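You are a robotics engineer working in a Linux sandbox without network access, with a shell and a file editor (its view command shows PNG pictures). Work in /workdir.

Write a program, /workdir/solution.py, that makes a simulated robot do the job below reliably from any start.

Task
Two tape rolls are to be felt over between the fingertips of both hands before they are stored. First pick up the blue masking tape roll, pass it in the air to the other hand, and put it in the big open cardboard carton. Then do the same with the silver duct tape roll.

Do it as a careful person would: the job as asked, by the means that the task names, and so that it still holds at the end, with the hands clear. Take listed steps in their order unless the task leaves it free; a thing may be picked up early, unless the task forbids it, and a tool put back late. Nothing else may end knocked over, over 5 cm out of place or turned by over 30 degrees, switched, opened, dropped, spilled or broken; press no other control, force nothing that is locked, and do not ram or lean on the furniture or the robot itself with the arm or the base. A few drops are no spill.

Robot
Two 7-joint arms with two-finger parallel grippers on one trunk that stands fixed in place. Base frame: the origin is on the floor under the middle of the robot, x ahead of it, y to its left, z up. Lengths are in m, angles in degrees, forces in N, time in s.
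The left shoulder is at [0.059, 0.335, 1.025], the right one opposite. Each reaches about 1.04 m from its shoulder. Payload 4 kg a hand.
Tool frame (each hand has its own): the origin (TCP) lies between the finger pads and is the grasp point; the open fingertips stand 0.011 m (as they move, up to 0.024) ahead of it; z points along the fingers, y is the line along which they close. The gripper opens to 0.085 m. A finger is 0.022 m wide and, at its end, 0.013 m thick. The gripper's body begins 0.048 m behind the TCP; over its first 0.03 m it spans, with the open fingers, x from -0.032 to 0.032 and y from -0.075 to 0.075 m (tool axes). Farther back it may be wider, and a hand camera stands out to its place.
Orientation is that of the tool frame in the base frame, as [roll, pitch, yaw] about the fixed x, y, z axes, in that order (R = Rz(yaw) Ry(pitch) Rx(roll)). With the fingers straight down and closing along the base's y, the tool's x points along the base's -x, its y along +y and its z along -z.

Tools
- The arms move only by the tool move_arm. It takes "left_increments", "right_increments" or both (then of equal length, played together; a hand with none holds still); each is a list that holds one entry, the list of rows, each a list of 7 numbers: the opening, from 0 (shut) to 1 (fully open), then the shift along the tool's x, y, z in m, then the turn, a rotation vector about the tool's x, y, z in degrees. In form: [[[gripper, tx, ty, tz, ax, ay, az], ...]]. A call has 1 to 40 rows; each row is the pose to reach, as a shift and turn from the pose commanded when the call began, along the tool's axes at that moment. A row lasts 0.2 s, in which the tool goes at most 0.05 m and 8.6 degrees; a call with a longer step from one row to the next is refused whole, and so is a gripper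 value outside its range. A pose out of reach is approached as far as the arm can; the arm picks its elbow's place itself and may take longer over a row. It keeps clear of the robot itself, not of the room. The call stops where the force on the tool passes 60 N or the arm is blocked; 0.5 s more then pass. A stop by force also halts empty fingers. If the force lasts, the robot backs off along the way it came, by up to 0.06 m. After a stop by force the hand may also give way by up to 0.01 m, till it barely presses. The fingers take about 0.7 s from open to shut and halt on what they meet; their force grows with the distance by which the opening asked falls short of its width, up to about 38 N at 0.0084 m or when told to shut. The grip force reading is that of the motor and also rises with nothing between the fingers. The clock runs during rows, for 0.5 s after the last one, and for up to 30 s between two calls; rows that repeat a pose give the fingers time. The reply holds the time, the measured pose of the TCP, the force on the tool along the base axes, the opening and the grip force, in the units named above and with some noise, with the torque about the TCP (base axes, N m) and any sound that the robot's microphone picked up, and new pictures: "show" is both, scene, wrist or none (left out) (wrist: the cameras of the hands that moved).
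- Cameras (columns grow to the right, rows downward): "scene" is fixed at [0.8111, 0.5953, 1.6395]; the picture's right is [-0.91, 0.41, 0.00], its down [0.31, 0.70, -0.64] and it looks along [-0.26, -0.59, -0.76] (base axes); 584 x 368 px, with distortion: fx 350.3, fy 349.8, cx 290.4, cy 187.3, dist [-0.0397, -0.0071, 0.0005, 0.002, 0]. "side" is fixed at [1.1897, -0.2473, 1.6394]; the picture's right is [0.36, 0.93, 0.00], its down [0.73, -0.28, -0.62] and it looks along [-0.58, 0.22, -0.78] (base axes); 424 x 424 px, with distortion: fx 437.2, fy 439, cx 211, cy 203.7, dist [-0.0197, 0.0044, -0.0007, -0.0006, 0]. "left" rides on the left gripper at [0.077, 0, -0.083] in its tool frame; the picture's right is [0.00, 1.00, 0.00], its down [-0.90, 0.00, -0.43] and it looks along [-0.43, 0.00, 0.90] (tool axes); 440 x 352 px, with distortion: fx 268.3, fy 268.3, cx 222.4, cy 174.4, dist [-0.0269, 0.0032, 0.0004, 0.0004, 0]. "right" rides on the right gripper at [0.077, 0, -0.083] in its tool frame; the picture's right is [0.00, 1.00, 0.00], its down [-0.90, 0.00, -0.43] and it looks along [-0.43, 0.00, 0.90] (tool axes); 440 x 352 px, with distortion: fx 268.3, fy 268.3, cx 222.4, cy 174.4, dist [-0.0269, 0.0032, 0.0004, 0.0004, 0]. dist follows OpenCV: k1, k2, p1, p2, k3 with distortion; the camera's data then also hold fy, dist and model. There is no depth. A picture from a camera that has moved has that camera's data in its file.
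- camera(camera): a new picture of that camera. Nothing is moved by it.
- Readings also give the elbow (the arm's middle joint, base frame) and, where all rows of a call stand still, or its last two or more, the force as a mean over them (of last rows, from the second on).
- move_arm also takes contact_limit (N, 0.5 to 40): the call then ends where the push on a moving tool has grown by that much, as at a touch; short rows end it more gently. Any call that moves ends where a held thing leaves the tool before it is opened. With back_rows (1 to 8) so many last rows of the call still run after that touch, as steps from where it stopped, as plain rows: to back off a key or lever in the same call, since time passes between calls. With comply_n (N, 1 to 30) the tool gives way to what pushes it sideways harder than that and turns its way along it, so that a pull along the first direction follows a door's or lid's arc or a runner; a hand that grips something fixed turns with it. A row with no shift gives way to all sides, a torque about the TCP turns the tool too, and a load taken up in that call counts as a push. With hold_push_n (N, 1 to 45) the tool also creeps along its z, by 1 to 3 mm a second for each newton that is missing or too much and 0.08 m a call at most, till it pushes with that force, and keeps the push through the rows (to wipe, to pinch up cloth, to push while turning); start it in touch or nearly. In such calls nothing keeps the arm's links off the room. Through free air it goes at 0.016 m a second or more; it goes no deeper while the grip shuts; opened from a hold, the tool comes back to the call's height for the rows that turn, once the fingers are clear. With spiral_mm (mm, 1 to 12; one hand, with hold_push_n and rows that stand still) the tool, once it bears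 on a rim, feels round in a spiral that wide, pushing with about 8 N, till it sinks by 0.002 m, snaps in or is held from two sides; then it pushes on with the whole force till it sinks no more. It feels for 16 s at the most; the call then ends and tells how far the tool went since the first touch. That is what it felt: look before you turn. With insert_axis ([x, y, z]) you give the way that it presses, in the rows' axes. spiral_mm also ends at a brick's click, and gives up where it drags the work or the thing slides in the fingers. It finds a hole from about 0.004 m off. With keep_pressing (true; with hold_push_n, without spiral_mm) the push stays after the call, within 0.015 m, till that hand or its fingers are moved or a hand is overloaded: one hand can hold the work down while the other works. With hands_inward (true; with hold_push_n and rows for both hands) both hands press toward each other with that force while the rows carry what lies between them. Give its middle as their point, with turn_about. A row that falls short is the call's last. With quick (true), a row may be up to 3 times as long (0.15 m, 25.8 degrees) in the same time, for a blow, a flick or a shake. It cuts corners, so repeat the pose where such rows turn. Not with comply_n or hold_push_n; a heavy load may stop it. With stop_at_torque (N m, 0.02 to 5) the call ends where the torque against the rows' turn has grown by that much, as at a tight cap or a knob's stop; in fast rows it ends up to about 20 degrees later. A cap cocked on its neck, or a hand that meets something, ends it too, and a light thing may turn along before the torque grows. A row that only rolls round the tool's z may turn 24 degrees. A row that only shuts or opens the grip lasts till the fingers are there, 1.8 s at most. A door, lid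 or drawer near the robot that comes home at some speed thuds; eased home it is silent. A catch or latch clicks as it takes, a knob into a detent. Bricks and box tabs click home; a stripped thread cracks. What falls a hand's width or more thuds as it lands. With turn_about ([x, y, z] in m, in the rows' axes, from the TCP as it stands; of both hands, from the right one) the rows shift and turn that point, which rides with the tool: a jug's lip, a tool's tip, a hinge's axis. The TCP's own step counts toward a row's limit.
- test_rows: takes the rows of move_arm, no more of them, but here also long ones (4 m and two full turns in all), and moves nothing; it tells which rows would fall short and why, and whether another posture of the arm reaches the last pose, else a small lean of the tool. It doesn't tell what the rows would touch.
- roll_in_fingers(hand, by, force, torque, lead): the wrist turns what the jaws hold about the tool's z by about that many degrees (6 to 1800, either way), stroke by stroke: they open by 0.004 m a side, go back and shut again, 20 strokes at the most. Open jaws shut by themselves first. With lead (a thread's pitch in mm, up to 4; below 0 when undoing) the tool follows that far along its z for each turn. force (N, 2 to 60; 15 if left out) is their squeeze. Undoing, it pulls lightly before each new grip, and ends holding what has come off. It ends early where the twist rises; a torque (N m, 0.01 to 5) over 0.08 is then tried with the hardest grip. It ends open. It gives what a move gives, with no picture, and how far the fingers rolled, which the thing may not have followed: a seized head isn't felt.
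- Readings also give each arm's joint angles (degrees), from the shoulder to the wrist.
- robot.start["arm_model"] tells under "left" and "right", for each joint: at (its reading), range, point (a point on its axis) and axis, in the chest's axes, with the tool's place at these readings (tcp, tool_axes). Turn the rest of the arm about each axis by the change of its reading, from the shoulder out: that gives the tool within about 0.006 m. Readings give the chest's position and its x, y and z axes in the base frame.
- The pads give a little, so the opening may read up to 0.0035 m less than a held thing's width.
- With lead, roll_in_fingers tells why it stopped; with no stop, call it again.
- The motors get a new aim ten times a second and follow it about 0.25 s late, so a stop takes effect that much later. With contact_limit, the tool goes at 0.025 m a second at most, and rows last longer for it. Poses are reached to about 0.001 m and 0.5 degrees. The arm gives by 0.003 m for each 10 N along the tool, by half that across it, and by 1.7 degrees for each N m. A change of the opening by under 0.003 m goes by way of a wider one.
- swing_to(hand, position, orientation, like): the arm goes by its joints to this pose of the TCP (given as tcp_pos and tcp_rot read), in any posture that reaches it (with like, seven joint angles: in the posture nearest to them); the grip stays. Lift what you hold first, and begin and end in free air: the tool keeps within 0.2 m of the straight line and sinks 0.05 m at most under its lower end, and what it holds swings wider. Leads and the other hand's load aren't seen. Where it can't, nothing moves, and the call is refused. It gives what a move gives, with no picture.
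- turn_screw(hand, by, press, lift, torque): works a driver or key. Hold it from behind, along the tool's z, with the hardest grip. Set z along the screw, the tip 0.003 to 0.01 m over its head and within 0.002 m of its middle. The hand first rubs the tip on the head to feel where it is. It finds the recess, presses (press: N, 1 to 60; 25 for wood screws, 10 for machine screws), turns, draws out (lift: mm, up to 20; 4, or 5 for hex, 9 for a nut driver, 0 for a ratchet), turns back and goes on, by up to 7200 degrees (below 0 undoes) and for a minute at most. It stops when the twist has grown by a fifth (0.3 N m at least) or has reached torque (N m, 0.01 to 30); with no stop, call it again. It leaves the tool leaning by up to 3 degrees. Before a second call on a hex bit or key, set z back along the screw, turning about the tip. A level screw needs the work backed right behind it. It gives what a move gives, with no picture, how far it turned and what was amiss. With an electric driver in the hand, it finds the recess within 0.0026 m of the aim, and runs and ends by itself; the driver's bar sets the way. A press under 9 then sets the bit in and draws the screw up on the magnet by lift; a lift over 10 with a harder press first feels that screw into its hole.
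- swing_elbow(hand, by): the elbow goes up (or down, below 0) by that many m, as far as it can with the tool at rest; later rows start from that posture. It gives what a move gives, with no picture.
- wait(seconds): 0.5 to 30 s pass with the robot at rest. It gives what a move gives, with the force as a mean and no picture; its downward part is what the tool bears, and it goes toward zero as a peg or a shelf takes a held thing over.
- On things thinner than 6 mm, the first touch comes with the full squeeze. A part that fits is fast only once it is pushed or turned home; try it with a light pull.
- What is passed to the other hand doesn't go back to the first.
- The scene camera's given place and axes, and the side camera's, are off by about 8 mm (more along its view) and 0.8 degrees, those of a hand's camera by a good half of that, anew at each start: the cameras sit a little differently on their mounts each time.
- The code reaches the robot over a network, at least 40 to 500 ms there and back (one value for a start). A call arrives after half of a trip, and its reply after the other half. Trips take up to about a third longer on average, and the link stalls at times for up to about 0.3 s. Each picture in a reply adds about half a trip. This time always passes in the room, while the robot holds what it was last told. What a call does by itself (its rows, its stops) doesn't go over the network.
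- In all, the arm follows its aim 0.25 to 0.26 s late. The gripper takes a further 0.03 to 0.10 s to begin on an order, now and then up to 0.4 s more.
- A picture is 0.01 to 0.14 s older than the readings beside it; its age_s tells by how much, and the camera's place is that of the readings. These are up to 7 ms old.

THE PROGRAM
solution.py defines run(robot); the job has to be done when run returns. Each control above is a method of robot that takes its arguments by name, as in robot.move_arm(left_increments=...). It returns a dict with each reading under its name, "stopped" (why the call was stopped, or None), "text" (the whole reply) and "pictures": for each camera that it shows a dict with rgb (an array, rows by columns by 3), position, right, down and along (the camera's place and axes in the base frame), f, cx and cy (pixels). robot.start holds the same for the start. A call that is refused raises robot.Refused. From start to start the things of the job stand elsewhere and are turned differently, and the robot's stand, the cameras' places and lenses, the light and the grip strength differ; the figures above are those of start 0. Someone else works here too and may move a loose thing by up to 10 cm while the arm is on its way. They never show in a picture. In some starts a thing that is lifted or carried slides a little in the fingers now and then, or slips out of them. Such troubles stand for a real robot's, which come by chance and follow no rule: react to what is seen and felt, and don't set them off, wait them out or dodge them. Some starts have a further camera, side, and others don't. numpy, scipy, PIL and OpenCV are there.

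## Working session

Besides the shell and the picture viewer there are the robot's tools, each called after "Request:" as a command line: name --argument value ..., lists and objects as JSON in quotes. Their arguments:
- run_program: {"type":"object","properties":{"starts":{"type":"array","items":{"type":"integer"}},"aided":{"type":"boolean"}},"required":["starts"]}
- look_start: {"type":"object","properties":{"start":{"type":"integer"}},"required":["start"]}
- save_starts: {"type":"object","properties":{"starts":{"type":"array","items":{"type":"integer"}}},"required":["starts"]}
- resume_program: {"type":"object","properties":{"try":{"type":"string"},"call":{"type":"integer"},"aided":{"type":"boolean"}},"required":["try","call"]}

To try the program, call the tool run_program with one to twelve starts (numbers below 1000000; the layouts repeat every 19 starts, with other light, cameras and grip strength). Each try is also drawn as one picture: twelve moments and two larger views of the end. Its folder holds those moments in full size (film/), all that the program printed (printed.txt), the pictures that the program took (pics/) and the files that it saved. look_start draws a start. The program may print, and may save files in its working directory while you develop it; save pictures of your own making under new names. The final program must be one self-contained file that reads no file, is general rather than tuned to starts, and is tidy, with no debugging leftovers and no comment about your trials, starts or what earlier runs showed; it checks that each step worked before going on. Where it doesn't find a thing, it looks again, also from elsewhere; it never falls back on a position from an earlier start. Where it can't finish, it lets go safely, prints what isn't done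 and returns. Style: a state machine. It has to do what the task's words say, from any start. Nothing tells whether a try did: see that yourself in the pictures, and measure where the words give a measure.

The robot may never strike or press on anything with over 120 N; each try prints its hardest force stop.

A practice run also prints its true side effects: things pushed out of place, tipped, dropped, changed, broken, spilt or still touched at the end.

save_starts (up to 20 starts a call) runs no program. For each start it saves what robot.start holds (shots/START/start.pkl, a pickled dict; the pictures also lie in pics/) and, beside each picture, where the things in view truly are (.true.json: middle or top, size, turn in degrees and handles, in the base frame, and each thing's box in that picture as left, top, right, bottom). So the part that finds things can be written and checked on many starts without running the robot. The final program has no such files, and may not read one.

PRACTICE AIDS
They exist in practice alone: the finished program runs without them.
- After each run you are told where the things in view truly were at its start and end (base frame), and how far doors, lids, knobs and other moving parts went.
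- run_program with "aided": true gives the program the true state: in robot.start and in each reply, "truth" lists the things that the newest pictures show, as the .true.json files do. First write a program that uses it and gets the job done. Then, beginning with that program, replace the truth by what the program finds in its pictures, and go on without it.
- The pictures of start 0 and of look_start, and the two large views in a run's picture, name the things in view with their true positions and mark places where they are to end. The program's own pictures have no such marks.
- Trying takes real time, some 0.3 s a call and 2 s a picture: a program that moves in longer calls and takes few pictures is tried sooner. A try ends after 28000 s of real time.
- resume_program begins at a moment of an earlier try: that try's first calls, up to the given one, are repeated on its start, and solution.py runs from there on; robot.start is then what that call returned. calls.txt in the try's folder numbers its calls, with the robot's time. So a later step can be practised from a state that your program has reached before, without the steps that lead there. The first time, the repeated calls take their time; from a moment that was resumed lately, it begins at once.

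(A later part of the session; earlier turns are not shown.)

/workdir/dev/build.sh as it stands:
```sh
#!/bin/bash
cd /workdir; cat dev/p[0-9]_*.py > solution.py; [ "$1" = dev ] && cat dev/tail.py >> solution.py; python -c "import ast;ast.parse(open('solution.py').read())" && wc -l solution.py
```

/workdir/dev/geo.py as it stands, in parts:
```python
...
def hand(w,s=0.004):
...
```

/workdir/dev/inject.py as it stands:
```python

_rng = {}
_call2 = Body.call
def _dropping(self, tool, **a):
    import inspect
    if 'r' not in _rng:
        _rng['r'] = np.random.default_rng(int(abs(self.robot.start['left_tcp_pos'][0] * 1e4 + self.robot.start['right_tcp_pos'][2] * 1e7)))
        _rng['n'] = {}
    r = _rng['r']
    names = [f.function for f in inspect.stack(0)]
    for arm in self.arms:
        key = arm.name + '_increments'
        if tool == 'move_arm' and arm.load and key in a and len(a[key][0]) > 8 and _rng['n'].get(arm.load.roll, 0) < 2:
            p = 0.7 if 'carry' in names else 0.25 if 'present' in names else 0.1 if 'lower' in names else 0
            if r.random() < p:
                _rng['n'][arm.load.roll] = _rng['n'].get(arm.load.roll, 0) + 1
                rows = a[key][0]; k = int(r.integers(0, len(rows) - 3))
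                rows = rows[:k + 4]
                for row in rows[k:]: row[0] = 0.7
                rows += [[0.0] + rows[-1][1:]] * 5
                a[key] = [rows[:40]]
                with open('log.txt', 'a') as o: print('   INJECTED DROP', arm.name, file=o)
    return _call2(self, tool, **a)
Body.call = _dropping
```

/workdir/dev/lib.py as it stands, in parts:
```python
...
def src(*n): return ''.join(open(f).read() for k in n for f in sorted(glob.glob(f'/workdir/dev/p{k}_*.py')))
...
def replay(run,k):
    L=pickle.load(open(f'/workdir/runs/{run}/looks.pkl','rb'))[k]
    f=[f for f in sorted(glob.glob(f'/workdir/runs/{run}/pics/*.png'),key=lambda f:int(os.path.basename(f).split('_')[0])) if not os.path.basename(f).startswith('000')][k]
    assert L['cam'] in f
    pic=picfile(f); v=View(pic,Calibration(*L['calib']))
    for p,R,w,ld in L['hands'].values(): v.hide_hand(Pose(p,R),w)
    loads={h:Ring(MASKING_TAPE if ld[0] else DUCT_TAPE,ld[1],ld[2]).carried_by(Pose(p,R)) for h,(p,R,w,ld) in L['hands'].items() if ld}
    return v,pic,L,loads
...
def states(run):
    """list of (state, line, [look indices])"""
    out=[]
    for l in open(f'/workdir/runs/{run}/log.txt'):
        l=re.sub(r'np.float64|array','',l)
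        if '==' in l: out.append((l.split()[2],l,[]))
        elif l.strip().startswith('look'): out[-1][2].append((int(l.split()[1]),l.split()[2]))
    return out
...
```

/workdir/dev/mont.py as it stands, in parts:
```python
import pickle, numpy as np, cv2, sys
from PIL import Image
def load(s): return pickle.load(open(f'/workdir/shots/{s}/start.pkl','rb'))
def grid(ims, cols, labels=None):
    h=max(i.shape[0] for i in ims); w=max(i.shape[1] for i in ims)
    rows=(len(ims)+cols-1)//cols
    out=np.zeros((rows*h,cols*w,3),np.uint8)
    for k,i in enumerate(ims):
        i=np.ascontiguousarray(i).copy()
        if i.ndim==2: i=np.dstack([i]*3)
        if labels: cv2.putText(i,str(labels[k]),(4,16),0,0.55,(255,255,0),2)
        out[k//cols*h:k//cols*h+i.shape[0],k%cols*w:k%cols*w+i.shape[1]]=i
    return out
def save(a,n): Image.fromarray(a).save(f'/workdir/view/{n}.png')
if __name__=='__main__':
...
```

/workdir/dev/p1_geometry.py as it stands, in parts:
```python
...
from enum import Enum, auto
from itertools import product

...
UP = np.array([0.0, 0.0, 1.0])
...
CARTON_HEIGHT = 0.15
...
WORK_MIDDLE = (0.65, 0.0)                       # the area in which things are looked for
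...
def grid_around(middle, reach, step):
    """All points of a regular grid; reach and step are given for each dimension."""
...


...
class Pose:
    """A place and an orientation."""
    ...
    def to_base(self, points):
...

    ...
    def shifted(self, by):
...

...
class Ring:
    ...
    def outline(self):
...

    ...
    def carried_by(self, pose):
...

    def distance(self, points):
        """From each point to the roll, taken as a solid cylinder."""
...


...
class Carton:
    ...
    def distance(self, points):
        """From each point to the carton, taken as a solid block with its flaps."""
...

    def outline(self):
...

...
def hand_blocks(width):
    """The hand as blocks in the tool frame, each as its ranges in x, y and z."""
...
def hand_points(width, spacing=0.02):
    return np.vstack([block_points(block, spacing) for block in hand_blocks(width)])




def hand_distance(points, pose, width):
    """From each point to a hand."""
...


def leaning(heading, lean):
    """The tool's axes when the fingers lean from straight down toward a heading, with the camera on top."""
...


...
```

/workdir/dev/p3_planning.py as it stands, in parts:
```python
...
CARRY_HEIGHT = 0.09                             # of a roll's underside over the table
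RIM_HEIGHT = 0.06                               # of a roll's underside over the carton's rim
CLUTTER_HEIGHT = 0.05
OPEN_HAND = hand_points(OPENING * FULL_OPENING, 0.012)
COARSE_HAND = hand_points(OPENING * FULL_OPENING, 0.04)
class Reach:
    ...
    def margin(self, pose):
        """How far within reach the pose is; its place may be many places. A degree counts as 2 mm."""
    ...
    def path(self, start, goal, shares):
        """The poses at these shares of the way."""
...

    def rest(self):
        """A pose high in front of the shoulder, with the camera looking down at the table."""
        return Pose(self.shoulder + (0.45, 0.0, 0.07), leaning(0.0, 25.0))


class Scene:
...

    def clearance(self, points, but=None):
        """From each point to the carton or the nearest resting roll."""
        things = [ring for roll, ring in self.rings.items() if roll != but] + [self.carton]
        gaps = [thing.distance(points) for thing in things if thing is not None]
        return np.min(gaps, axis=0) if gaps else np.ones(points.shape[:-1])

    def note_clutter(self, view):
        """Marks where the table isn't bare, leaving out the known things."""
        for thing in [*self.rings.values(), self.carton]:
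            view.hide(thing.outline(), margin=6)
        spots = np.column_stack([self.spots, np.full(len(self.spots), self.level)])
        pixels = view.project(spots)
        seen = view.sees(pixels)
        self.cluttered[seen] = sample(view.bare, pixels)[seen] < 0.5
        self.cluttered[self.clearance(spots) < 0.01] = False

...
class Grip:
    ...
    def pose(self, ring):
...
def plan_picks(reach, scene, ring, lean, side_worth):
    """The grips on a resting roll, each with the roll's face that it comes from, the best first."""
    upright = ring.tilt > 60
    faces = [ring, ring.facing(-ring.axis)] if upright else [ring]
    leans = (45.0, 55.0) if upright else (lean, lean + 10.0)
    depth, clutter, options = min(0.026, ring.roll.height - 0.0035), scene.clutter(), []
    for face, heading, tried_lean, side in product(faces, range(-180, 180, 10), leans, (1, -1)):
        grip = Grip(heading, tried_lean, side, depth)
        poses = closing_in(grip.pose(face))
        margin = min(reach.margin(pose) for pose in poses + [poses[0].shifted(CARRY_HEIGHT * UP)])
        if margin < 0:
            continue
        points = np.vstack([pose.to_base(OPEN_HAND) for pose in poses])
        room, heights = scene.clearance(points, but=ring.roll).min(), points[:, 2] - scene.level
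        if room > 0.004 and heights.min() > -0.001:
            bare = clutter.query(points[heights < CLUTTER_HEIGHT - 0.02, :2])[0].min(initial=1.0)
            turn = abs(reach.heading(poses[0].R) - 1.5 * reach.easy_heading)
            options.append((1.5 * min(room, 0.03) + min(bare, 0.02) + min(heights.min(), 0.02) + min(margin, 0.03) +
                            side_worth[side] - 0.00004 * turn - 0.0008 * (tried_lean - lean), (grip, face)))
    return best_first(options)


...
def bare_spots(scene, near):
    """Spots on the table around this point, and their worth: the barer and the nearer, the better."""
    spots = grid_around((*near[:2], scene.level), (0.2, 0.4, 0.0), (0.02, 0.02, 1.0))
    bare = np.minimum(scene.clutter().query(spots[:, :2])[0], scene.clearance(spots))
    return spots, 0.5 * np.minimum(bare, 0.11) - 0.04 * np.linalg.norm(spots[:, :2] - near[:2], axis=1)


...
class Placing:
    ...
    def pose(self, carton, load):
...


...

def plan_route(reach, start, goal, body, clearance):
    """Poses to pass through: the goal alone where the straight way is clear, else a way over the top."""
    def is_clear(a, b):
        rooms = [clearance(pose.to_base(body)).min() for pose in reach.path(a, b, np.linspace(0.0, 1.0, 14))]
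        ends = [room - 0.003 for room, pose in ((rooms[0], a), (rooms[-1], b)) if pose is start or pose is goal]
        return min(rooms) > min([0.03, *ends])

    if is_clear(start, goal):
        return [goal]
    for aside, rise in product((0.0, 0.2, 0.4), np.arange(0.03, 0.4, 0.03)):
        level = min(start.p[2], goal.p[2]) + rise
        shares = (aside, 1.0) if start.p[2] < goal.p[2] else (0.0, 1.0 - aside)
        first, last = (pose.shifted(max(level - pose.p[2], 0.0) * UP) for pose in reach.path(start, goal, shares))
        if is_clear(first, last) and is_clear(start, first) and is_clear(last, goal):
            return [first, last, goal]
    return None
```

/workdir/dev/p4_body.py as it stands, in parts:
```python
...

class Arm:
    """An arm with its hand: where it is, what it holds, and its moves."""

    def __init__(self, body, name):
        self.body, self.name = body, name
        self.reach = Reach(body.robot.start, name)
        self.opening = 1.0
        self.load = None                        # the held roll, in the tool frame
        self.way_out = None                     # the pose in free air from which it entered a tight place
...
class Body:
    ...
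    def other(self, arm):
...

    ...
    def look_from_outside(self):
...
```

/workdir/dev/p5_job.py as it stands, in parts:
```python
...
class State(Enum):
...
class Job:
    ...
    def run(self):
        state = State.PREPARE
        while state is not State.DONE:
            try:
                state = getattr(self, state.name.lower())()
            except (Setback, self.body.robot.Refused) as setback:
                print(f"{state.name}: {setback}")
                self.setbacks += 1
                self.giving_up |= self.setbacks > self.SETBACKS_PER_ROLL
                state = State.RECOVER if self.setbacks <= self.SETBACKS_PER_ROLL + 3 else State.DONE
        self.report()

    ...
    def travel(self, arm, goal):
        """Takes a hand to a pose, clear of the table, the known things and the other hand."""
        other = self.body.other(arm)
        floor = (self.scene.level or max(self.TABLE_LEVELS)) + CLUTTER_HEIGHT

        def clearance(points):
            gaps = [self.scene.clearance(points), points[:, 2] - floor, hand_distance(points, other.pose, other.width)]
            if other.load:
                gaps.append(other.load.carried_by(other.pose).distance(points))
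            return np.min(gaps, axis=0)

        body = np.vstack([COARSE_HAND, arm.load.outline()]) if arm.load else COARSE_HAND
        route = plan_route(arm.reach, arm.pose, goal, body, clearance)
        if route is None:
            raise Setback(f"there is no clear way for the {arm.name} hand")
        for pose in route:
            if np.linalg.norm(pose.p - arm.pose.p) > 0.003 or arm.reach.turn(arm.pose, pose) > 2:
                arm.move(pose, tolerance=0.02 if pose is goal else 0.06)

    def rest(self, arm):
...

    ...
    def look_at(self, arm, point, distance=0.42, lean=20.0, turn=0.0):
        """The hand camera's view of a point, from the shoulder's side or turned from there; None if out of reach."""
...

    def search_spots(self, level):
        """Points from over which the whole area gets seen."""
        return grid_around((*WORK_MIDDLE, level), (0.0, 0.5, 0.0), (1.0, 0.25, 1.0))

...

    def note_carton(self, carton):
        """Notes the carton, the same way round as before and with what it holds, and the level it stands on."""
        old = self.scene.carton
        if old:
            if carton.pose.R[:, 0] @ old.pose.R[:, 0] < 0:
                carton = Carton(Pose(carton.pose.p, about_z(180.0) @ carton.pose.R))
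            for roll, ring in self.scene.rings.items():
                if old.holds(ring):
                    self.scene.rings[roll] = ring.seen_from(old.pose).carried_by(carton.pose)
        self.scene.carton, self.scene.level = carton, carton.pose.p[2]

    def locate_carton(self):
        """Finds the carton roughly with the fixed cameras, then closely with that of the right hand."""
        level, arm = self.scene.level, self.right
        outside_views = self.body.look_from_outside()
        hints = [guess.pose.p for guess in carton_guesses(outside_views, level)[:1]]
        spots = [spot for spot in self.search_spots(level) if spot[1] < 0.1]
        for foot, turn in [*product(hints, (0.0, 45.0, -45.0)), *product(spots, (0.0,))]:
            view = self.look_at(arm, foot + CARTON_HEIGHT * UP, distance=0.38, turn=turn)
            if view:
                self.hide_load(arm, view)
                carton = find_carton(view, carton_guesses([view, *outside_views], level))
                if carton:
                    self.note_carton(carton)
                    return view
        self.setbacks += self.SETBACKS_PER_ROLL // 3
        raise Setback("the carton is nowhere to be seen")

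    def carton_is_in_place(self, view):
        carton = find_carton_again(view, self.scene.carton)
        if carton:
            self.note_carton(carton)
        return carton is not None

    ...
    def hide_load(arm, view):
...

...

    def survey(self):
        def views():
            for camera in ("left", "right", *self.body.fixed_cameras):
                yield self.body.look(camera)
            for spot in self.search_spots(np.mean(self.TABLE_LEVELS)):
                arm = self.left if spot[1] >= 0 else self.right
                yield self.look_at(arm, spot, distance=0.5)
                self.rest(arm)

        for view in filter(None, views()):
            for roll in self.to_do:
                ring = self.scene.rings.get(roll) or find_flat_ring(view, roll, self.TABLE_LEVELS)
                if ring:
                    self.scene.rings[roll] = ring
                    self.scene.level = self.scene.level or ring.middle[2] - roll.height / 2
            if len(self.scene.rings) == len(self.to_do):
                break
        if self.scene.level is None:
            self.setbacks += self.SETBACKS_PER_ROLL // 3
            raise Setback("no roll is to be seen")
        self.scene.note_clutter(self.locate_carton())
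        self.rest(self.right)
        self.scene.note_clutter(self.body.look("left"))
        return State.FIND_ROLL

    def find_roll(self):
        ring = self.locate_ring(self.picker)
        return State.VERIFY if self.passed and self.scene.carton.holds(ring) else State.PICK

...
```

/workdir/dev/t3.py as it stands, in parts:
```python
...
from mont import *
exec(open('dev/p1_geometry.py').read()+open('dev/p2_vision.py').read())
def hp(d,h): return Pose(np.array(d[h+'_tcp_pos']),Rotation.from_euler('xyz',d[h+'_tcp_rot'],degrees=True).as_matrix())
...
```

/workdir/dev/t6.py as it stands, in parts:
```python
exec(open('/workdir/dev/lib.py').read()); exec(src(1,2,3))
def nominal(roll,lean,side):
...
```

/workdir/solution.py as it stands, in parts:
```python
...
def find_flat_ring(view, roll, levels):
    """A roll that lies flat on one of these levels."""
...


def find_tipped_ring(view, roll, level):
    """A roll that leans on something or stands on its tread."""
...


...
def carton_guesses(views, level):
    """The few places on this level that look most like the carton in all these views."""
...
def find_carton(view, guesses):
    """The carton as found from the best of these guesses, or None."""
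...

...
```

View /workdir/view/a.png

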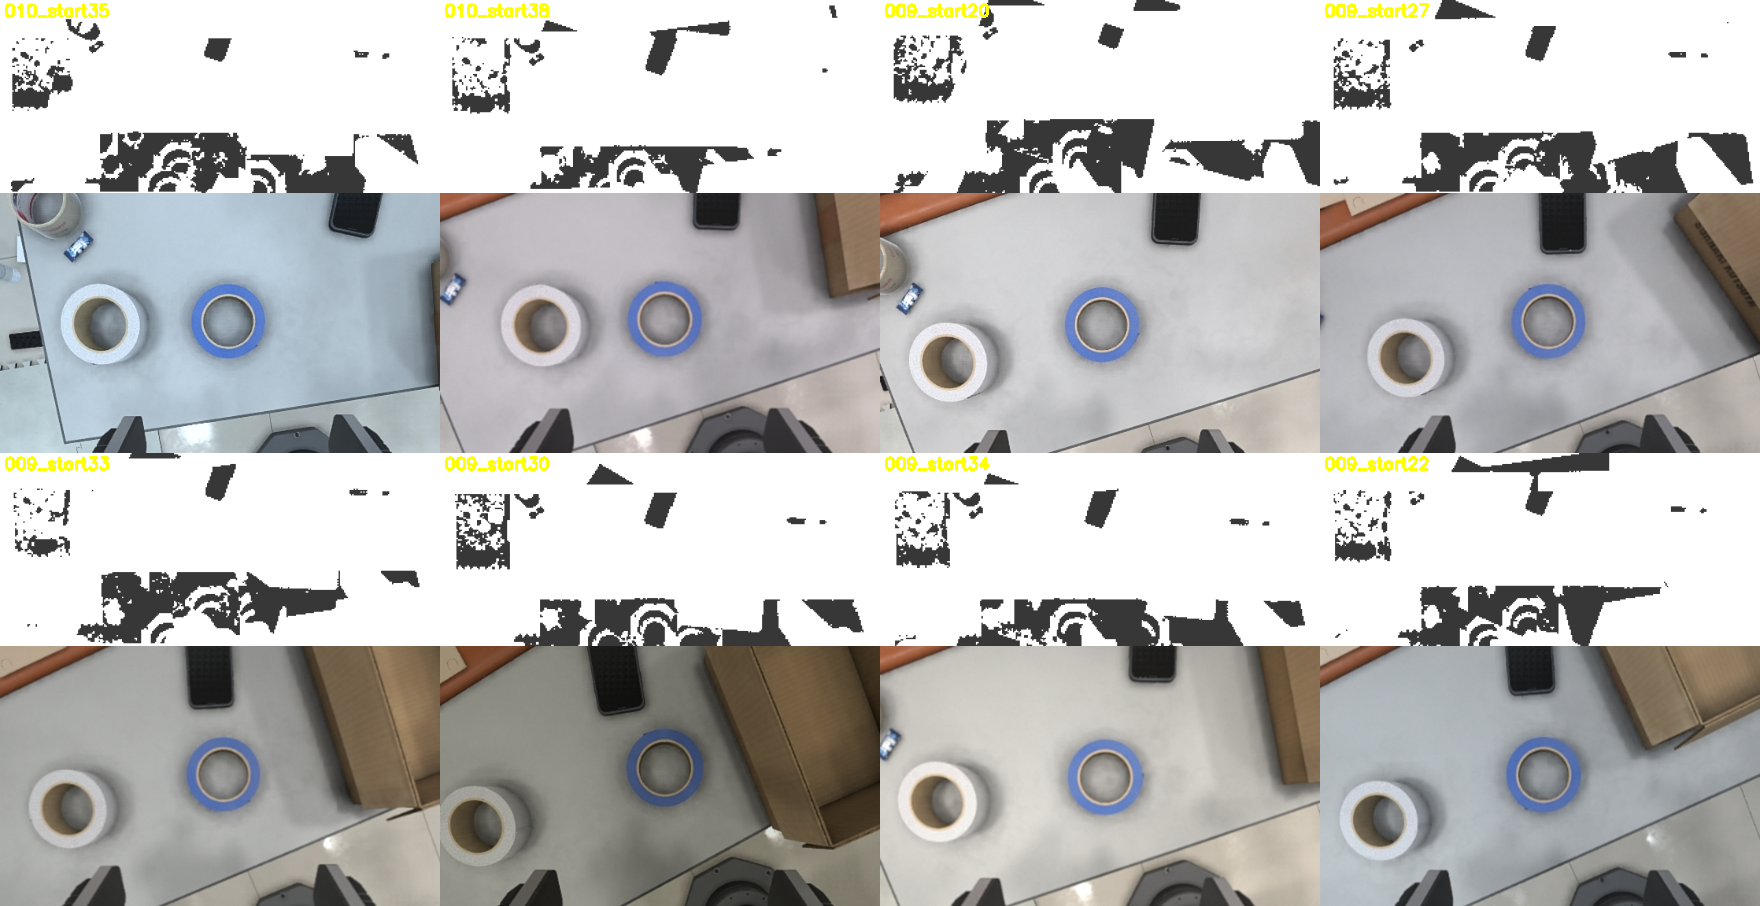

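```bash
cd /workdir; python - <<'E'
f='dev/p3_planning.py'; s=open(f).read()
a=s.index('def plan_route')
s=s[:a]+'''def plan_route(reach, start, goal, gaps, keep_low):
    """Poses to pass through on a clear way, or None; gaps(pose) tells the room to each obstacle.

    Where the straight way is blocked, the hand goes level for a share of the way, then up and over.
    With keep_low that share is as large as can be, so that a roll that slips out doesn't fall far.
    """
    ends = [(pose.p[:2], gaps(pose) - 0.003) for pose in (start, goal)]

    def has_room(pose):
        close_to_ends = np.min([room + 0.2 * np.linalg.norm(pose.p[:2] - place) for place, room in ends], axis=0)
        return np.all(gaps(pose) > np.minimum(close_to_ends, TRAVEL_ROOM))

    def is_clear(a, b):
        steps = int(max(np.linalg.norm(b.p - a.p) / 0.025, reach.turn(a, b) / 8.0)) + 2
        return all(map(has_room, reach.path(a, b, np.linspace(0.0, 1.0, steps))))

    if not (keep_low and goal.p[2] > start.p[2] + 0.05) and is_clear(start, goal):
        return [goal]
    detours = [pose.shifted((start.p[2] - pose.p[2]) * UP) for pose in reach.path(start, goal, np.arange(0.1, 0.9, 0.1))]
    detours = [start] + [pose for pose in detours if reach.margin(pose) > 0.005 and is_clear(start, pose)]
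    for aside, rise in product(detours[::-1] if keep_low else detours, np.arange(0.03, 0.4, 0.03)):
        level = min(start.p[2], goal.p[2]) + rise
        first, last = (pose.shifted(max(level - pose.p[2], 0.0) * UP) for pose in (aside, goal))
        if is_clear(first, last) and is_clear(aside, first) and is_clear(last, goal):
            return [aside, first, last, goal]
    return None
'''
s=s.replace('''RIM_HEIGHT = 0.06                               # of a roll's underside over the carton's rim
CLUTTER_HEIGHT = 0.05
''','''RIM_HEIGHT = 0.045                              # of a roll's underside over the carton's rim
CLUTTER_HEIGHT = 0.035                          # taken for the unknown things on the table
TRAVEL_ROOM = 0.03                              # kept from everything in free moves
''')
s=s.replace("points[heights < CLUTTER_HEIGHT - 0.02, :2]","points[heights < CLUTTER_HEIGHT, :2]")
s=s.replace('''        """A pose high in front of the shoulder, with the camera looking down at the table."""
        return Pose(self.shoulder + (0.45, 0.0, 0.07), leaning(0.0, 25.0))''','''        """A pose high up and well to the arm's own side, out of the other's way."""
        return Pose(self.shoulder + (0.38, 0.22 * np.sign(self.shoulder[1]), 0.07), leaning(0.0, 25.0))''')
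s=s.replace('''    def clearance(self, points, but=None):
        """From each point to the carton or the nearest resting roll."""
        things = [ring for roll, ring in self.rings.items() if roll != but] + [self.carton]
        gaps = [thing.distance(points) for thing in things if thing is not None]
        return np.min(gaps, axis=0) if gaps else np.ones(points.shape[:-1])
''','''    def things(self, but=None):
        """The resting rolls and the carton, as far as they are known."""
        return [ring for roll, ring in self.rings.items() if roll != but] + ([self.carton] if self.carton else [])

    def clearance(self, points, but=None):
        """From each point to the nearest of these things."""
        return np.min([thing.distance(points) for thing in self.things(but)], axis=0)
''')
s=s.replace("for thing in [*self.rings.values(), self.carton]:","for thing in self.things():")
s=s.replace("0.5 * np.minimum(bare, 0.11)","0.5 * np.minimum(bare, 0.14)")
open(f,'w').write(s)

f='dev/p5_job.py'; s=open(f).read()
a=s.index('        other = self.body.other(arm)\n        floor'); b=s.index('        if route is None')
s=s[:a]+'''        other = self.body.other(arm)
        floor = (self.scene.level or max(self.TABLE_LEVELS)) + CLUTTER_HEIGHT
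        things = self.scene.things() + ([other.load.carried_by(other.pose)] if other.load else [])
        shape = np.vstack([COARSE_HAND, arm.load.outline()]) if arm.load else COARSE_HAND

        def gaps(pose):
            points = pose.to_base(shape)
            return np.min([points[:, 2] - floor, hand_distance(points, other.pose, other.width),
                           *(thing.distance(points) for thing in things)], axis=1)

        route = plan_route(arm.reach, arm.pose, goal, gaps, keep_low=arm.load is not None)
'''+s[b:]
a=s.index('    def search_spots'); b=s.index('    def note_carton')
s=s[:a]+'''    def search_views(self, arm, level):
        """The hand camera's views of all that is in its reach on a level, the nearest first, from three sides."""
        spots = grid_around((*WORK_MIDDLE, level), (0.0, 0.5, 0.0), (1.0, 0.25, 1.0))
        nearest = np.argsort(np.abs(spots[:, 1] - arm.reach.shoulder[1]))[:4]
        for turn, spot in product((0.0, 45.0, -45.0), spots[nearest]):
            view = self.look_at(arm, spot, distance=0.48, lean=25.0, turn=turn)
            if view:
                yield view

    # ---- finding things

    def spot_ring(self, view):
        return (find_flat_ring(view, self.roll, [self.scene.level]) or
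                find_tipped_ring(view, self.roll, self.scene.level))

    def note_flat_rings(self, view, rolls, levels):
        for roll in rolls:
            ring = find_flat_ring(view, roll, levels)
            if ring:
                self.scene.rings[roll] = ring

    def ring_views(self, arm):
        """Views in which to seek the roll: where it was last, where the fixed cameras show it, everywhere."""
        last = self.scene.rings.get(self.roll)
        if last:
            yield self.look_at(arm, last.middle)
        self.rest(arm)
        for hint in filter(None, map(self.spot_ring, self.body.look_from_outside())):
            for lean, turn in ((20.0, 0.0), (45.0, 0.0), (45.0, 55.0), (45.0, -55.0)):
                yield self.look_at(arm, hint.middle, lean=lean, turn=turn)
        yield from self.search_views(arm, self.scene.level)

    def locate_ring(self, arm):
        """Finds the roll with this hand's camera and notes it, with what lies around it."""
        for view in filter(None, self.ring_views(arm)):
            ring = self.spot_ring(view)
            if ring:
                self.scene.rings[self.roll] = ring
                self.note_flat_rings(view, self.to_do[1:], [self.scene.level])
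                self.scene.note_clutter(view)
                return ring
        self.scene.rings.pop(self.roll, None)
        raise NotFound(self.roll.name)

'''+s[b:]
a=s.index('    def locate_carton'); b=s.index('    def carton_is_in_place')
s=s[:a]+'''    def locate_carton(self):
        """Finds the carton roughly with the fixed cameras, then closely with that of the right hand."""
        level, arm = self.scene.level, self.right
        outside_views = self.body.look_from_outside()
        hints = [guess.pose.p + CARTON_HEIGHT * UP for guess in carton_guesses(outside_views, level)[:1]]
        close_views = (self.look_at(arm, hint, distance=0.38, turn=turn) for hint in hints for turn in (0.0, 45.0))
        for view in chain(filter(None, close_views), self.search_views(arm, level + 0.06)):
            self.hide_load(arm, view)
            carton = find_carton(view, carton_guesses([view, *outside_views], level))
            if carton:
                self.note_carton(carton)
                return view
        raise NotFound("carton")

'''+s[b:]
a=s.index('    def survey'); b=s.index('    def find_roll')
s=s[:a]+'''    def survey(self):
        for view in self.search_views(self.left, np.mean(self.TABLE_LEVELS)):
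            self.note_flat_rings(view, self.to_do, self.TABLE_LEVELS)
            if self.scene.rings:
                break
        else:
            raise NotFound(self.roll.name)
        self.scene.level = np.mean([ring.middle[2] - roll.height / 2 for roll, ring in self.scene.rings.items()])
        self.rest(self.left)
        self.scene.note_clutter(self.locate_carton())
        self.scene.note_clutter(view)
        self.rest(self.right)
        return State.FIND_ROLL

'''+s[b:]
s=s.replace('''                self.setbacks += 1
''','''                self.setbacks += self.SETBACKS_PER_ROLL // 2 if isinstance(setback, NotFound) else 1
''')
s=s.replace('''                self.giving_up |= self.setbacks > self.SETBACKS_PER_ROLL
                state = State.RECOVER if self.setbacks <= self.SETBACKS_PER_ROLL + 3 else State.DONE
''','''                self.giving_up |= self.setbacks > self.SETBACKS_PER_ROLL
                state = State.RECOVER if self.setbacks <= 2 * self.SETBACKS_PER_ROLL else State.DONE
''')
open(f,'w').write(s)
f='dev/p4_body.py'; s=open(f).read()
s=s.replace('''class Arm:''','''class NotFound(Setback):
    """A whole search was in vain."""

    def __init__(self, name):
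        super().__init__(f"the {name} is nowhere to be seen")


class Arm:''',1)
open(f,'w').write(s)
f='dev/p1_geometry.py'; s=open(f).read()
s=s.replace("from itertools import product","from itertools import chain, product").replace("for block in hand_blocks(width)])\n\n\n\n\n","for block in hand_blocks(width)])\n\n\n")
open(f,'w').write(s)
E
dev/build.sh dev; cat dev/inject.py >> solution.py; python - <<'E'
import sys; sys.path.insert(0,'/workdir/dev')
from mont import *
for s in range(19):
    d=load(s); print(s,d['left_tcp_pos'],d['right_tcp_pos'],d['chest position'],[round(x) for x in d['left_joint angles'][:2]+d['right_joint angles'][:2]],list(d['pictures'])[-1:] if len(d['pictures'])>3 else '')
E
```

```text
1513 solution.py
0 [0.4226, 0.1813, 1.0971] [0.4273, -0.17, 1.1426] [-0.0001, 0.0, 1.0247] [-10, 15, -1, 15] ['side']
1 [0.437, 0.1428, 1.1193] [0.4215, -0.1835, 1.0999] [0.0, -0.0002, 1.0249] [2, 18, -18, 18] ['side']
2 [0.4418, 0.127, 1.0981] [0.468, -0.2764, 1.0877] [-0.0001, 0.0002, 1.0247] [6, 19, -38, 30] ['side']
3 [0.4797, 0.2555, 1.0841] [0.4189, -0.1897, 1.0713] [-0.0001, 0.0, 1.0248] [-30, 27, -22, 19] ['side']
4 [0.3526, 0.1313, 1.1717] [0.3493, -0.139, 1.1748] [-0.0, -0.0, 1.025] [32, 6, 32, 5] ['side']
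5 [0.3789, 0.2607, 1.143] [0.4493, -0.0981, 1.0803] [-0.0002, -0.0, 1.0248] [123, -30, 16, 21] ['side']
6 [0.431, 0.1604, 1.1254] [0.481, -0.2526, 1.0805] [-0.0001, 0.0001, 1.0248] [-4, 17, -20, 21] ['side']
7 [0.4364, 0.1452, 1.1306] [0.4141, -0.1994, 1.119] [-0.0001, 0.0, 1.0247] [6, 17, -28, 19] ['side']
8 [0.4208, 0.1851, 1.1349] [0.4273, -0.1696, 1.0946] [-0.0001, 0.0, 1.0249] [-1, 12, -9, 17] ['side']
9 [0.3823, 0.2554, 1.1769] [0.3606, -0.1066, 1.1742] [0.0, 0.0001, 1.0248] [4, 3, 36, 9] ['side']
10 [0.4166, 0.1952, 1.1105] [0.4691, -0.2746, 1.082] [-0.0001, -0.0001, 1.0248] [-12, 13, -37, 30] ['side']
11 [0.4165, 0.1948, 1.0762] [0.4382, -0.1394, 1.1281] [-0.0002, 0.0001, 1.025] [-9, 13, 5, 18] ['side']
12 [0.3959, 0.2339, 1.1191] [0.4532, -0.0773, 1.0927] [0.0001, -0.0001, 1.0248] [-40, 15, 20, 23] ['side']
13 [0.4244, 0.1768, 1.0835] [0.3641, -0.0946, 1.1603] [-0.0001, 0.0002, 1.0247] [-21, 21, 37, 10] ['side']
14 [0.4154, 0.1973, 1.1544] [0.3603, -0.1073, 1.1573] [-0.0001, -0.0001, 1.0249] [6, 10, 30, 9] ['side']
15 [0.3823, 0.2562, 1.1275] [0.3682, -0.0764, 1.1514] [0.0, 0.0, 1.0248] [120, -25, 38, 12] ['side']
16 [0.4449, 0.3118, 1.1192] [0.3732, -0.0462, 1.1201] [-0.0001, -0.0, 1.0248] [-19, 12, 42, 15] ['side']
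17 [0.4641, 0.2829, 1.1183] [0.4342, -0.1514, 1.1461] [-0.0, -0.0, 1.0249] [-37, 26, 4, 16] ['side']
18 [0.4782, 0.2579, 1.0772] [0.4406, -0.1312, 1.0755] [-0.0001, -0.0, 1.0249] [-7, 17, 1, 21] ['side']
```

Request:
run_program --starts '[35,37,38,39,40,43]' --aided true

```text
start 35: the program ran to its end; ended at 381 s after 160 calls; force stops 0; side effects: none; picture: runs/011_start35/film.png
truly, at the start (base frame, m): masking tape middle [0.678, 0.234, 0.722], turned -48.0 degrees; carton top [0.615, -0.239, 0.716], turned -91.0 degrees; duct tape middle [0.701, 0.418, 0.734], turned -111.0 degrees
truly, at the end (base frame, m): masking tape middle [0.641, -0.174, 0.728], turned -97.0 degrees; carton top [0.615, -0.239, 0.716], turned -91.0 degrees; duct tape middle [0.595, -0.294, 0.74], turned 89.0 degrees
truly, parts that move: left side wall rear tab turns from 0 (shut) to 60 (open) degrees: -0 at the start, -0 to -0 on the way, -0 at the end; left side wall front tab turns from 0 (shut) to 60 (open) degrees: -0 at the start, -0 to -0 on the way, -0 at the end; left side wall turns from 0 (shut) to 90 (open) degrees: 2.2 at the start, 2.2 to 2.2 on the way, 2.2 at the end; left back corner flap turns from 0 (shut) to 90 (open) degrees: 0.1 at the start, 0.1 to 0.1 on the way, 0.1 at the end; left back corner flap tab turns from 0 (shut) to 60 (open) degrees: -0 at the start, -0 to -0 on the way, -0 at the end; left front corner flap tab turns from 0 (shut) to 60 (open) degrees: -0 at the start, -0 to -0 on the way, -0 at the end; left front corner flap turns from 0 (shut) to 90 (open) degrees: 1.1 at the start, 1.1 to 1.1 on the way, 1.1 at the end; left front corner flap turns from 0 (shut) to 90 (open) degrees: 3.6 at the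 start, 3.6 to 3.6 on the way, 3.6 at the end
PRESENT: the roll slipped out of the left hand
The blue masking tape roll was passed and lies in the carton.
CARRY: the roll slipped out of the right hand
CARRY: the roll slipped out of the right hand
LOWER: the roll has shifted in the fingers
The silver duct tape roll was passed and lies in the carton.
Done: both rolls were passed from hand to hand and lie in the carton.

start 37: the program ran to its end; ended at 280 s after 134 calls; force stops 0; side effects: none; picture: runs/011_start37/film.png
truly, at the start (base frame, m): masking tape middle [0.714, 0.081, 0.722], turned -62.0 degrees; carton top [0.737, -0.263, 0.716], turned -76.0 degrees; duct tape middle [0.777, 0.322, 0.734], turned 67.0 degrees
truly, at the end (base frame, m): masking tape middle [0.743, -0.329, 0.728], turned -145.0 degrees; carton top [0.738, -0.263, 0.716], turned -76.0 degrees; duct tape middle [0.768, -0.222, 0.752], turned 66.0 degrees
truly, parts that move: left front corner flap tab turns from 0 (shut) to 60 (open) degrees: -0 at the start, -0 to -0 on the way, -0 at the end; left front corner flap turns from 0 (shut) to 90 (open) degrees: 3.6 at the start, 3.6 to 3.6 on the way, 3.6 at the end; left front corner flap turns from 0 (shut) to 90 (open) degrees: 1.1 at the start, 1.1 to 1.1 on the way, 1.1 at the end; left side wall front tab turns from 0 (shut) to 60 (open) degrees: -0 at the start, -0 to -0 on the way, -0 at the end; left side wall turns from 0 (shut) to 90 (open) degrees: 2.2 at the start, 2.2 to 2.5 on the way, 2.5 at the end; left front corner flap tab turns from 0 (shut) to 60 (open) degrees: -0 at the start, -0 to -0 on the way, -0 at the end; left side wall front tab turns from 0 (shut) to 60 (open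) degrees: -0 at the start, -0 to -0 on the way, -0 at the end; front wall turns from 0 (shut) to 90 (open) degrees: 0 at the start, 0 to 0 on the way, 0 at the end
PRESENT: the roll slipped out of the left hand
CARRY: the roll slipped out of the right hand
The blue masking tape roll was passed and lies in the carton.
CARRY: the roll slipped out of the right hand
The silver duct tape roll was passed and lies in the carton.
Done: both rolls were passed from hand to hand and lie in the carton.

start 38: the program ran to its end; ended at 334 s after 161 calls; force stops 0; side effects: none; picture: runs/011_start38/film.png
truly, at the start (base frame, m): masking tape middle [0.627, 0.144, 0.722], turned 86.0 degrees; carton top [0.664, -0.269, 0.716], turned 83.0 degrees; duct tape middle [0.673, 0.316, 0.734], turned 76.0 degrees; open cardboard box middle [0.667, -0.267, 0.785], turned 83.0 degrees
truly, at the end (base frame, m): masking tape middle [0.696, -0.206, 0.728], turned 119.0 degrees; carton top [0.664, -0.269, 0.716], turned 83.0 degrees; duct tape middle [0.632, -0.326, 0.74], turned -164.0 degrees
truly, parts that move: left side wall front tab turns from 0 (shut) to 60 (open) degrees: -0 at the start, -0 to -0 on the way, -0 at the end; left side wall rear tab turns from 0 (shut) to 60 (open) degrees: -0 at the start, -0 to -0 on the way, -0 at the end; left side wall turns from 0 (shut) to 90 (open) degrees: 2.2 at the start, 2.2 to 2.2 on the way, 2.2 at the end; left front corner flap tab turns from 0 (shut) to 60 (open) degrees: -0 at the start, -0 to -0 on the way, -0 at the end; left front corner flap turns from 0 (shut) to 90 (open) degrees: 1.1 at the start, 1.1 to 1.1 on the way, 1.1 at the end; left front corner flap turns from 0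 (shut) to 90 (open) degrees: 3.6 at the start, 3.6 to 3.6 on the way, 3.6 at the end; left side wall front tab turns from 0 (shut) to 60 (open) degrees: -0 at the start, -0 to -0 on the way, -0 at the end; left front corner flap tab turns from 0 (shut) to 60 (open) degrees: -0 at the start, -0 to -0 on the way, -0 at the end
CARRY: the roll slipped out of the right hand
The blue masking tape roll was passed and lies in the carton.
CARRY: the roll slipped out of the right hand
CARRY: the roll slipped out of the right hand
LOWER: the roll has shifted in the fingers
The silver duct tape roll was passed and lies in the carton.
Done: both rolls were passed from hand to hand and lie in the carton.

start 39: the program ran to its end; ended at 367 s after 181 calls; force stops 0; side effects: none; picture: runs/011_start39/film.png
truly, at the start (base frame, m): masking tape middle [0.748, 0.119, 0.722], turned -30.0 degrees; carton top [0.675, -0.49, 0.716], turned 91.0 degrees; duct tape middle [0.763, 0.349, 0.734], turned -81.0 degrees
truly, at the end (base frame, m): masking tape middle [0.669, -0.426, 0.728], turned -82.0 degrees; carton top [0.675, -0.49, 0.716], turned 91.0 degrees; duct tape middle [0.703, -0.551, 0.74], turned 154.0 degrees; open cardboard box middle [0.678, -0.488, 0.785], turned 91.0 degrees
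truly, parts that move: left side wall rear tab turns from 0 (shut) to 60 (open) degrees: -0 at the start, -0 to -0 on the way, -0 at the end; left side wall front tab turns from 0 (shut) to 60 (open) degrees: -0 at the start, -0 to -0 on the way, -0 at the end; left side wall turns from 0 (shut) to 90 (open) degrees: 2.2 at the start, 2.2 to 2.2 on the way, 2.2 at the end; left back corner flap turns from 0 (shut) to 90 (open) degrees: 0.1 at the start, 0.1 to 0.1 on the way, 0.1 at the end; left back corner flap tab turns from 0 (shut) to 60 (open) degrees: -0 at the start, -0 to -0 on the way, -0 at the end; left lid side flap turns from 0 (shut) to 90 (open) degrees: -0 at the start, -0 to -0 on the way, -0 at the end; left lid side flap tab turns from 0 (shut) to 60 (open) degrees: 5 at the start, 5 to 5 on the way, 5 at the end; left front corner flap tab turns from 0 (shut) to 60 (open) degrees: 0 at the start, 0 to 0 on the way, -0 at the end
PRESENT: the roll slipped out of the left hand
PICK: the blue masking tape roll isn't seen where it was
CARRY: the roll slipped out of the right hand
The blue masking tape roll was passed and lies in the carton.
CARRY: the roll slipped out of the right hand
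CARRY: the roll slipped out of the right hand
The silver duct tape roll was passed and lies in the carton.
Done: both rolls were passed from hand to hand and lie in the carton.

start 40: the program ran to its end; ended at 372 s after 142 calls; force stops 0; side effects: none; picture: runs/011_start40/film.png
truly, at the start (base frame, m): masking tape middle [0.741, -0.053, 0.722], turned 82.0 degrees; carton top [0.674, -0.302, 0.716], turned 85.0 degrees; duct tape middle [0.794, 0.24, 0.734], turned 173.0 degrees
truly, at the end (base frame, m): masking tape middle [0.672, -0.218, 0.728], turned 4.0 degrees; carton top [0.678, -0.299, 0.716], turned 86.0 degrees; duct tape middle [0.708, -0.376, 0.772], turned -72.0 degrees
truly, parts that move: left front corner flap tab turns from 0 (shut) to 60 (open) degrees: -0 at the start, -0 to -0 on the way, -0 at the end; left front corner flap turns from 0 (shut) to 90 (open) degrees: 3.6 at the start, 3.6 to 3.6 on the way, 3.6 at the end; left front corner flap turns from 0 (shut) to 90 (open) degrees: 1.1 at the start, 1.1 to 1.1 on the way, 1.1 at the end; front wall turns from 0 (shut) to 90 (open) degrees: 0 at the start, 0 to 0 on the way, 0 at the end; left side wall front tab turns from 0 (shut) to 60 (open) degrees: -0 at the start, -0 to -0 on the way, -0 at the end; left side wall front tab turns from 0 (shut) to 60 (open) degrees: -0 at the start, -0 to -0 on the way, -0 at the end; right front corner flap tab turns from 0 (shut) to 60 (open) degrees: 0.1 at the start, 0.1 to 0.1 on the way, 0.1 at the end; right front corner flap turns from 0 (shut) to 90 (open) degrees: 0 at the start, 0 to 0 on the way, 0 at the end
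The blue masking tape roll was passed and lies in the carton.
CARRY: the roll slipped out of the right hand
FIND_ROLL: the silver duct tape roll is nowhere to be seen
FIND_ROLL: the silver duct tape roll is nowhere to be seen
Not done: the silver duct tape roll was passed but isn't known to be in the carton.

start 43: the program ran to its end; ended at 382 s after 154 calls; force stops 0; side effects: none; picture: runs/011_start43/film.png
truly, at the start (base frame, m): masking tape middle [0.618, 0.064, 0.722], turned 144.0 degrees; carton top [0.598, -0.182, 0.716], turned -172.0 degrees; duct tape middle [0.686, 0.366, 0.734], turned -68.0 degrees; open cardboard box middle [0.596, -0.18, 0.785], turned -172.0 degrees
truly, at the end (base frame, m): masking tape middle [0.658, -0.149, 0.728], turned 44.0 degrees; carton top [0.598, -0.182, 0.716], turned -172.0 degrees; duct tape middle [0.546, -0.214, 0.74], turned 33.0 degrees
truly, parts that move: left front corner flap tab turns from 0 (shut) to 60 (open) degrees: -0 at the start, -0 to -0 on the way, -0 at the end; left front corner flap turns from 0 (shut) to 90 (open) degrees: 3.6 at the start, 3.6 to 3.6 on the way, 3.6 at the end; left front corner flap turns from 0 (shut) to 90 (open) degrees: 1.1 at the start, 1.1 to 1.1 on the way, 1.1 at the end; left side wall front tab turns from 0 (shut) to 60 (open) degrees: -0 at the start, -0 to -0 on the way, -0 at the end; left side wall front tab turns from 0 (shut) to 60 (open) degrees: -0 at the start, -0 to -0 on the way, -0 at the end; left side wall turns from 0 (shut) to 90 (open) degrees: 2.2 at the start, 2.2 to 2.2 on the way, 2.2 at the end; left side wall rear tab turns from 0 (shut) to 60 (open) degrees: -0 at the start, -0 to -0 on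 the way, -0 at the end; front wall turns from 0 (shut) to 90 (open) degrees: 0 at the start, 0 to 0 on the way, 0 at the end
CARRY: the roll slipped out of the right hand
The blue masking tape roll was passed and lies in the carton.
CARRY: the roll slipped out of the right hand
CARRY: the roll slipped out of the right hand
The silver duct tape roll was passed and lies in the carton.
Done: both rolls were passed from hand to hand and lie in the carton.
```

```bash
cd /workdir; cat > /tmp/a.py <<'E'
exec(open('dev/lib.py').read()); exec(src(1,2,3))
run='011_start40'; S=states(run); i=[k for k,s in enumerate(S) if s[0]=='find_roll'][-2]; print(S[i][2])
ims=[];lab=[]
for n,c in S[i][2][:12]:
    v,pic,L,_=replay(run,n); ims.append(cv2.resize(pic['rgb'],(400,320))); lab.append(n)
save(grid(ims,4,lab),'a')
E
python /tmp/a.py
```

```text
[(27, 'scene'), (28, 'side'), (29, 'right'), (30, 'right'), (31, 'right'), (32, 'right'), (33, 'right'), (34, 'right'), (35, 'right'), (36, 'right'), (37, 'right'), (38, 'right'), (39, 'right'), (40, 'right')]
```

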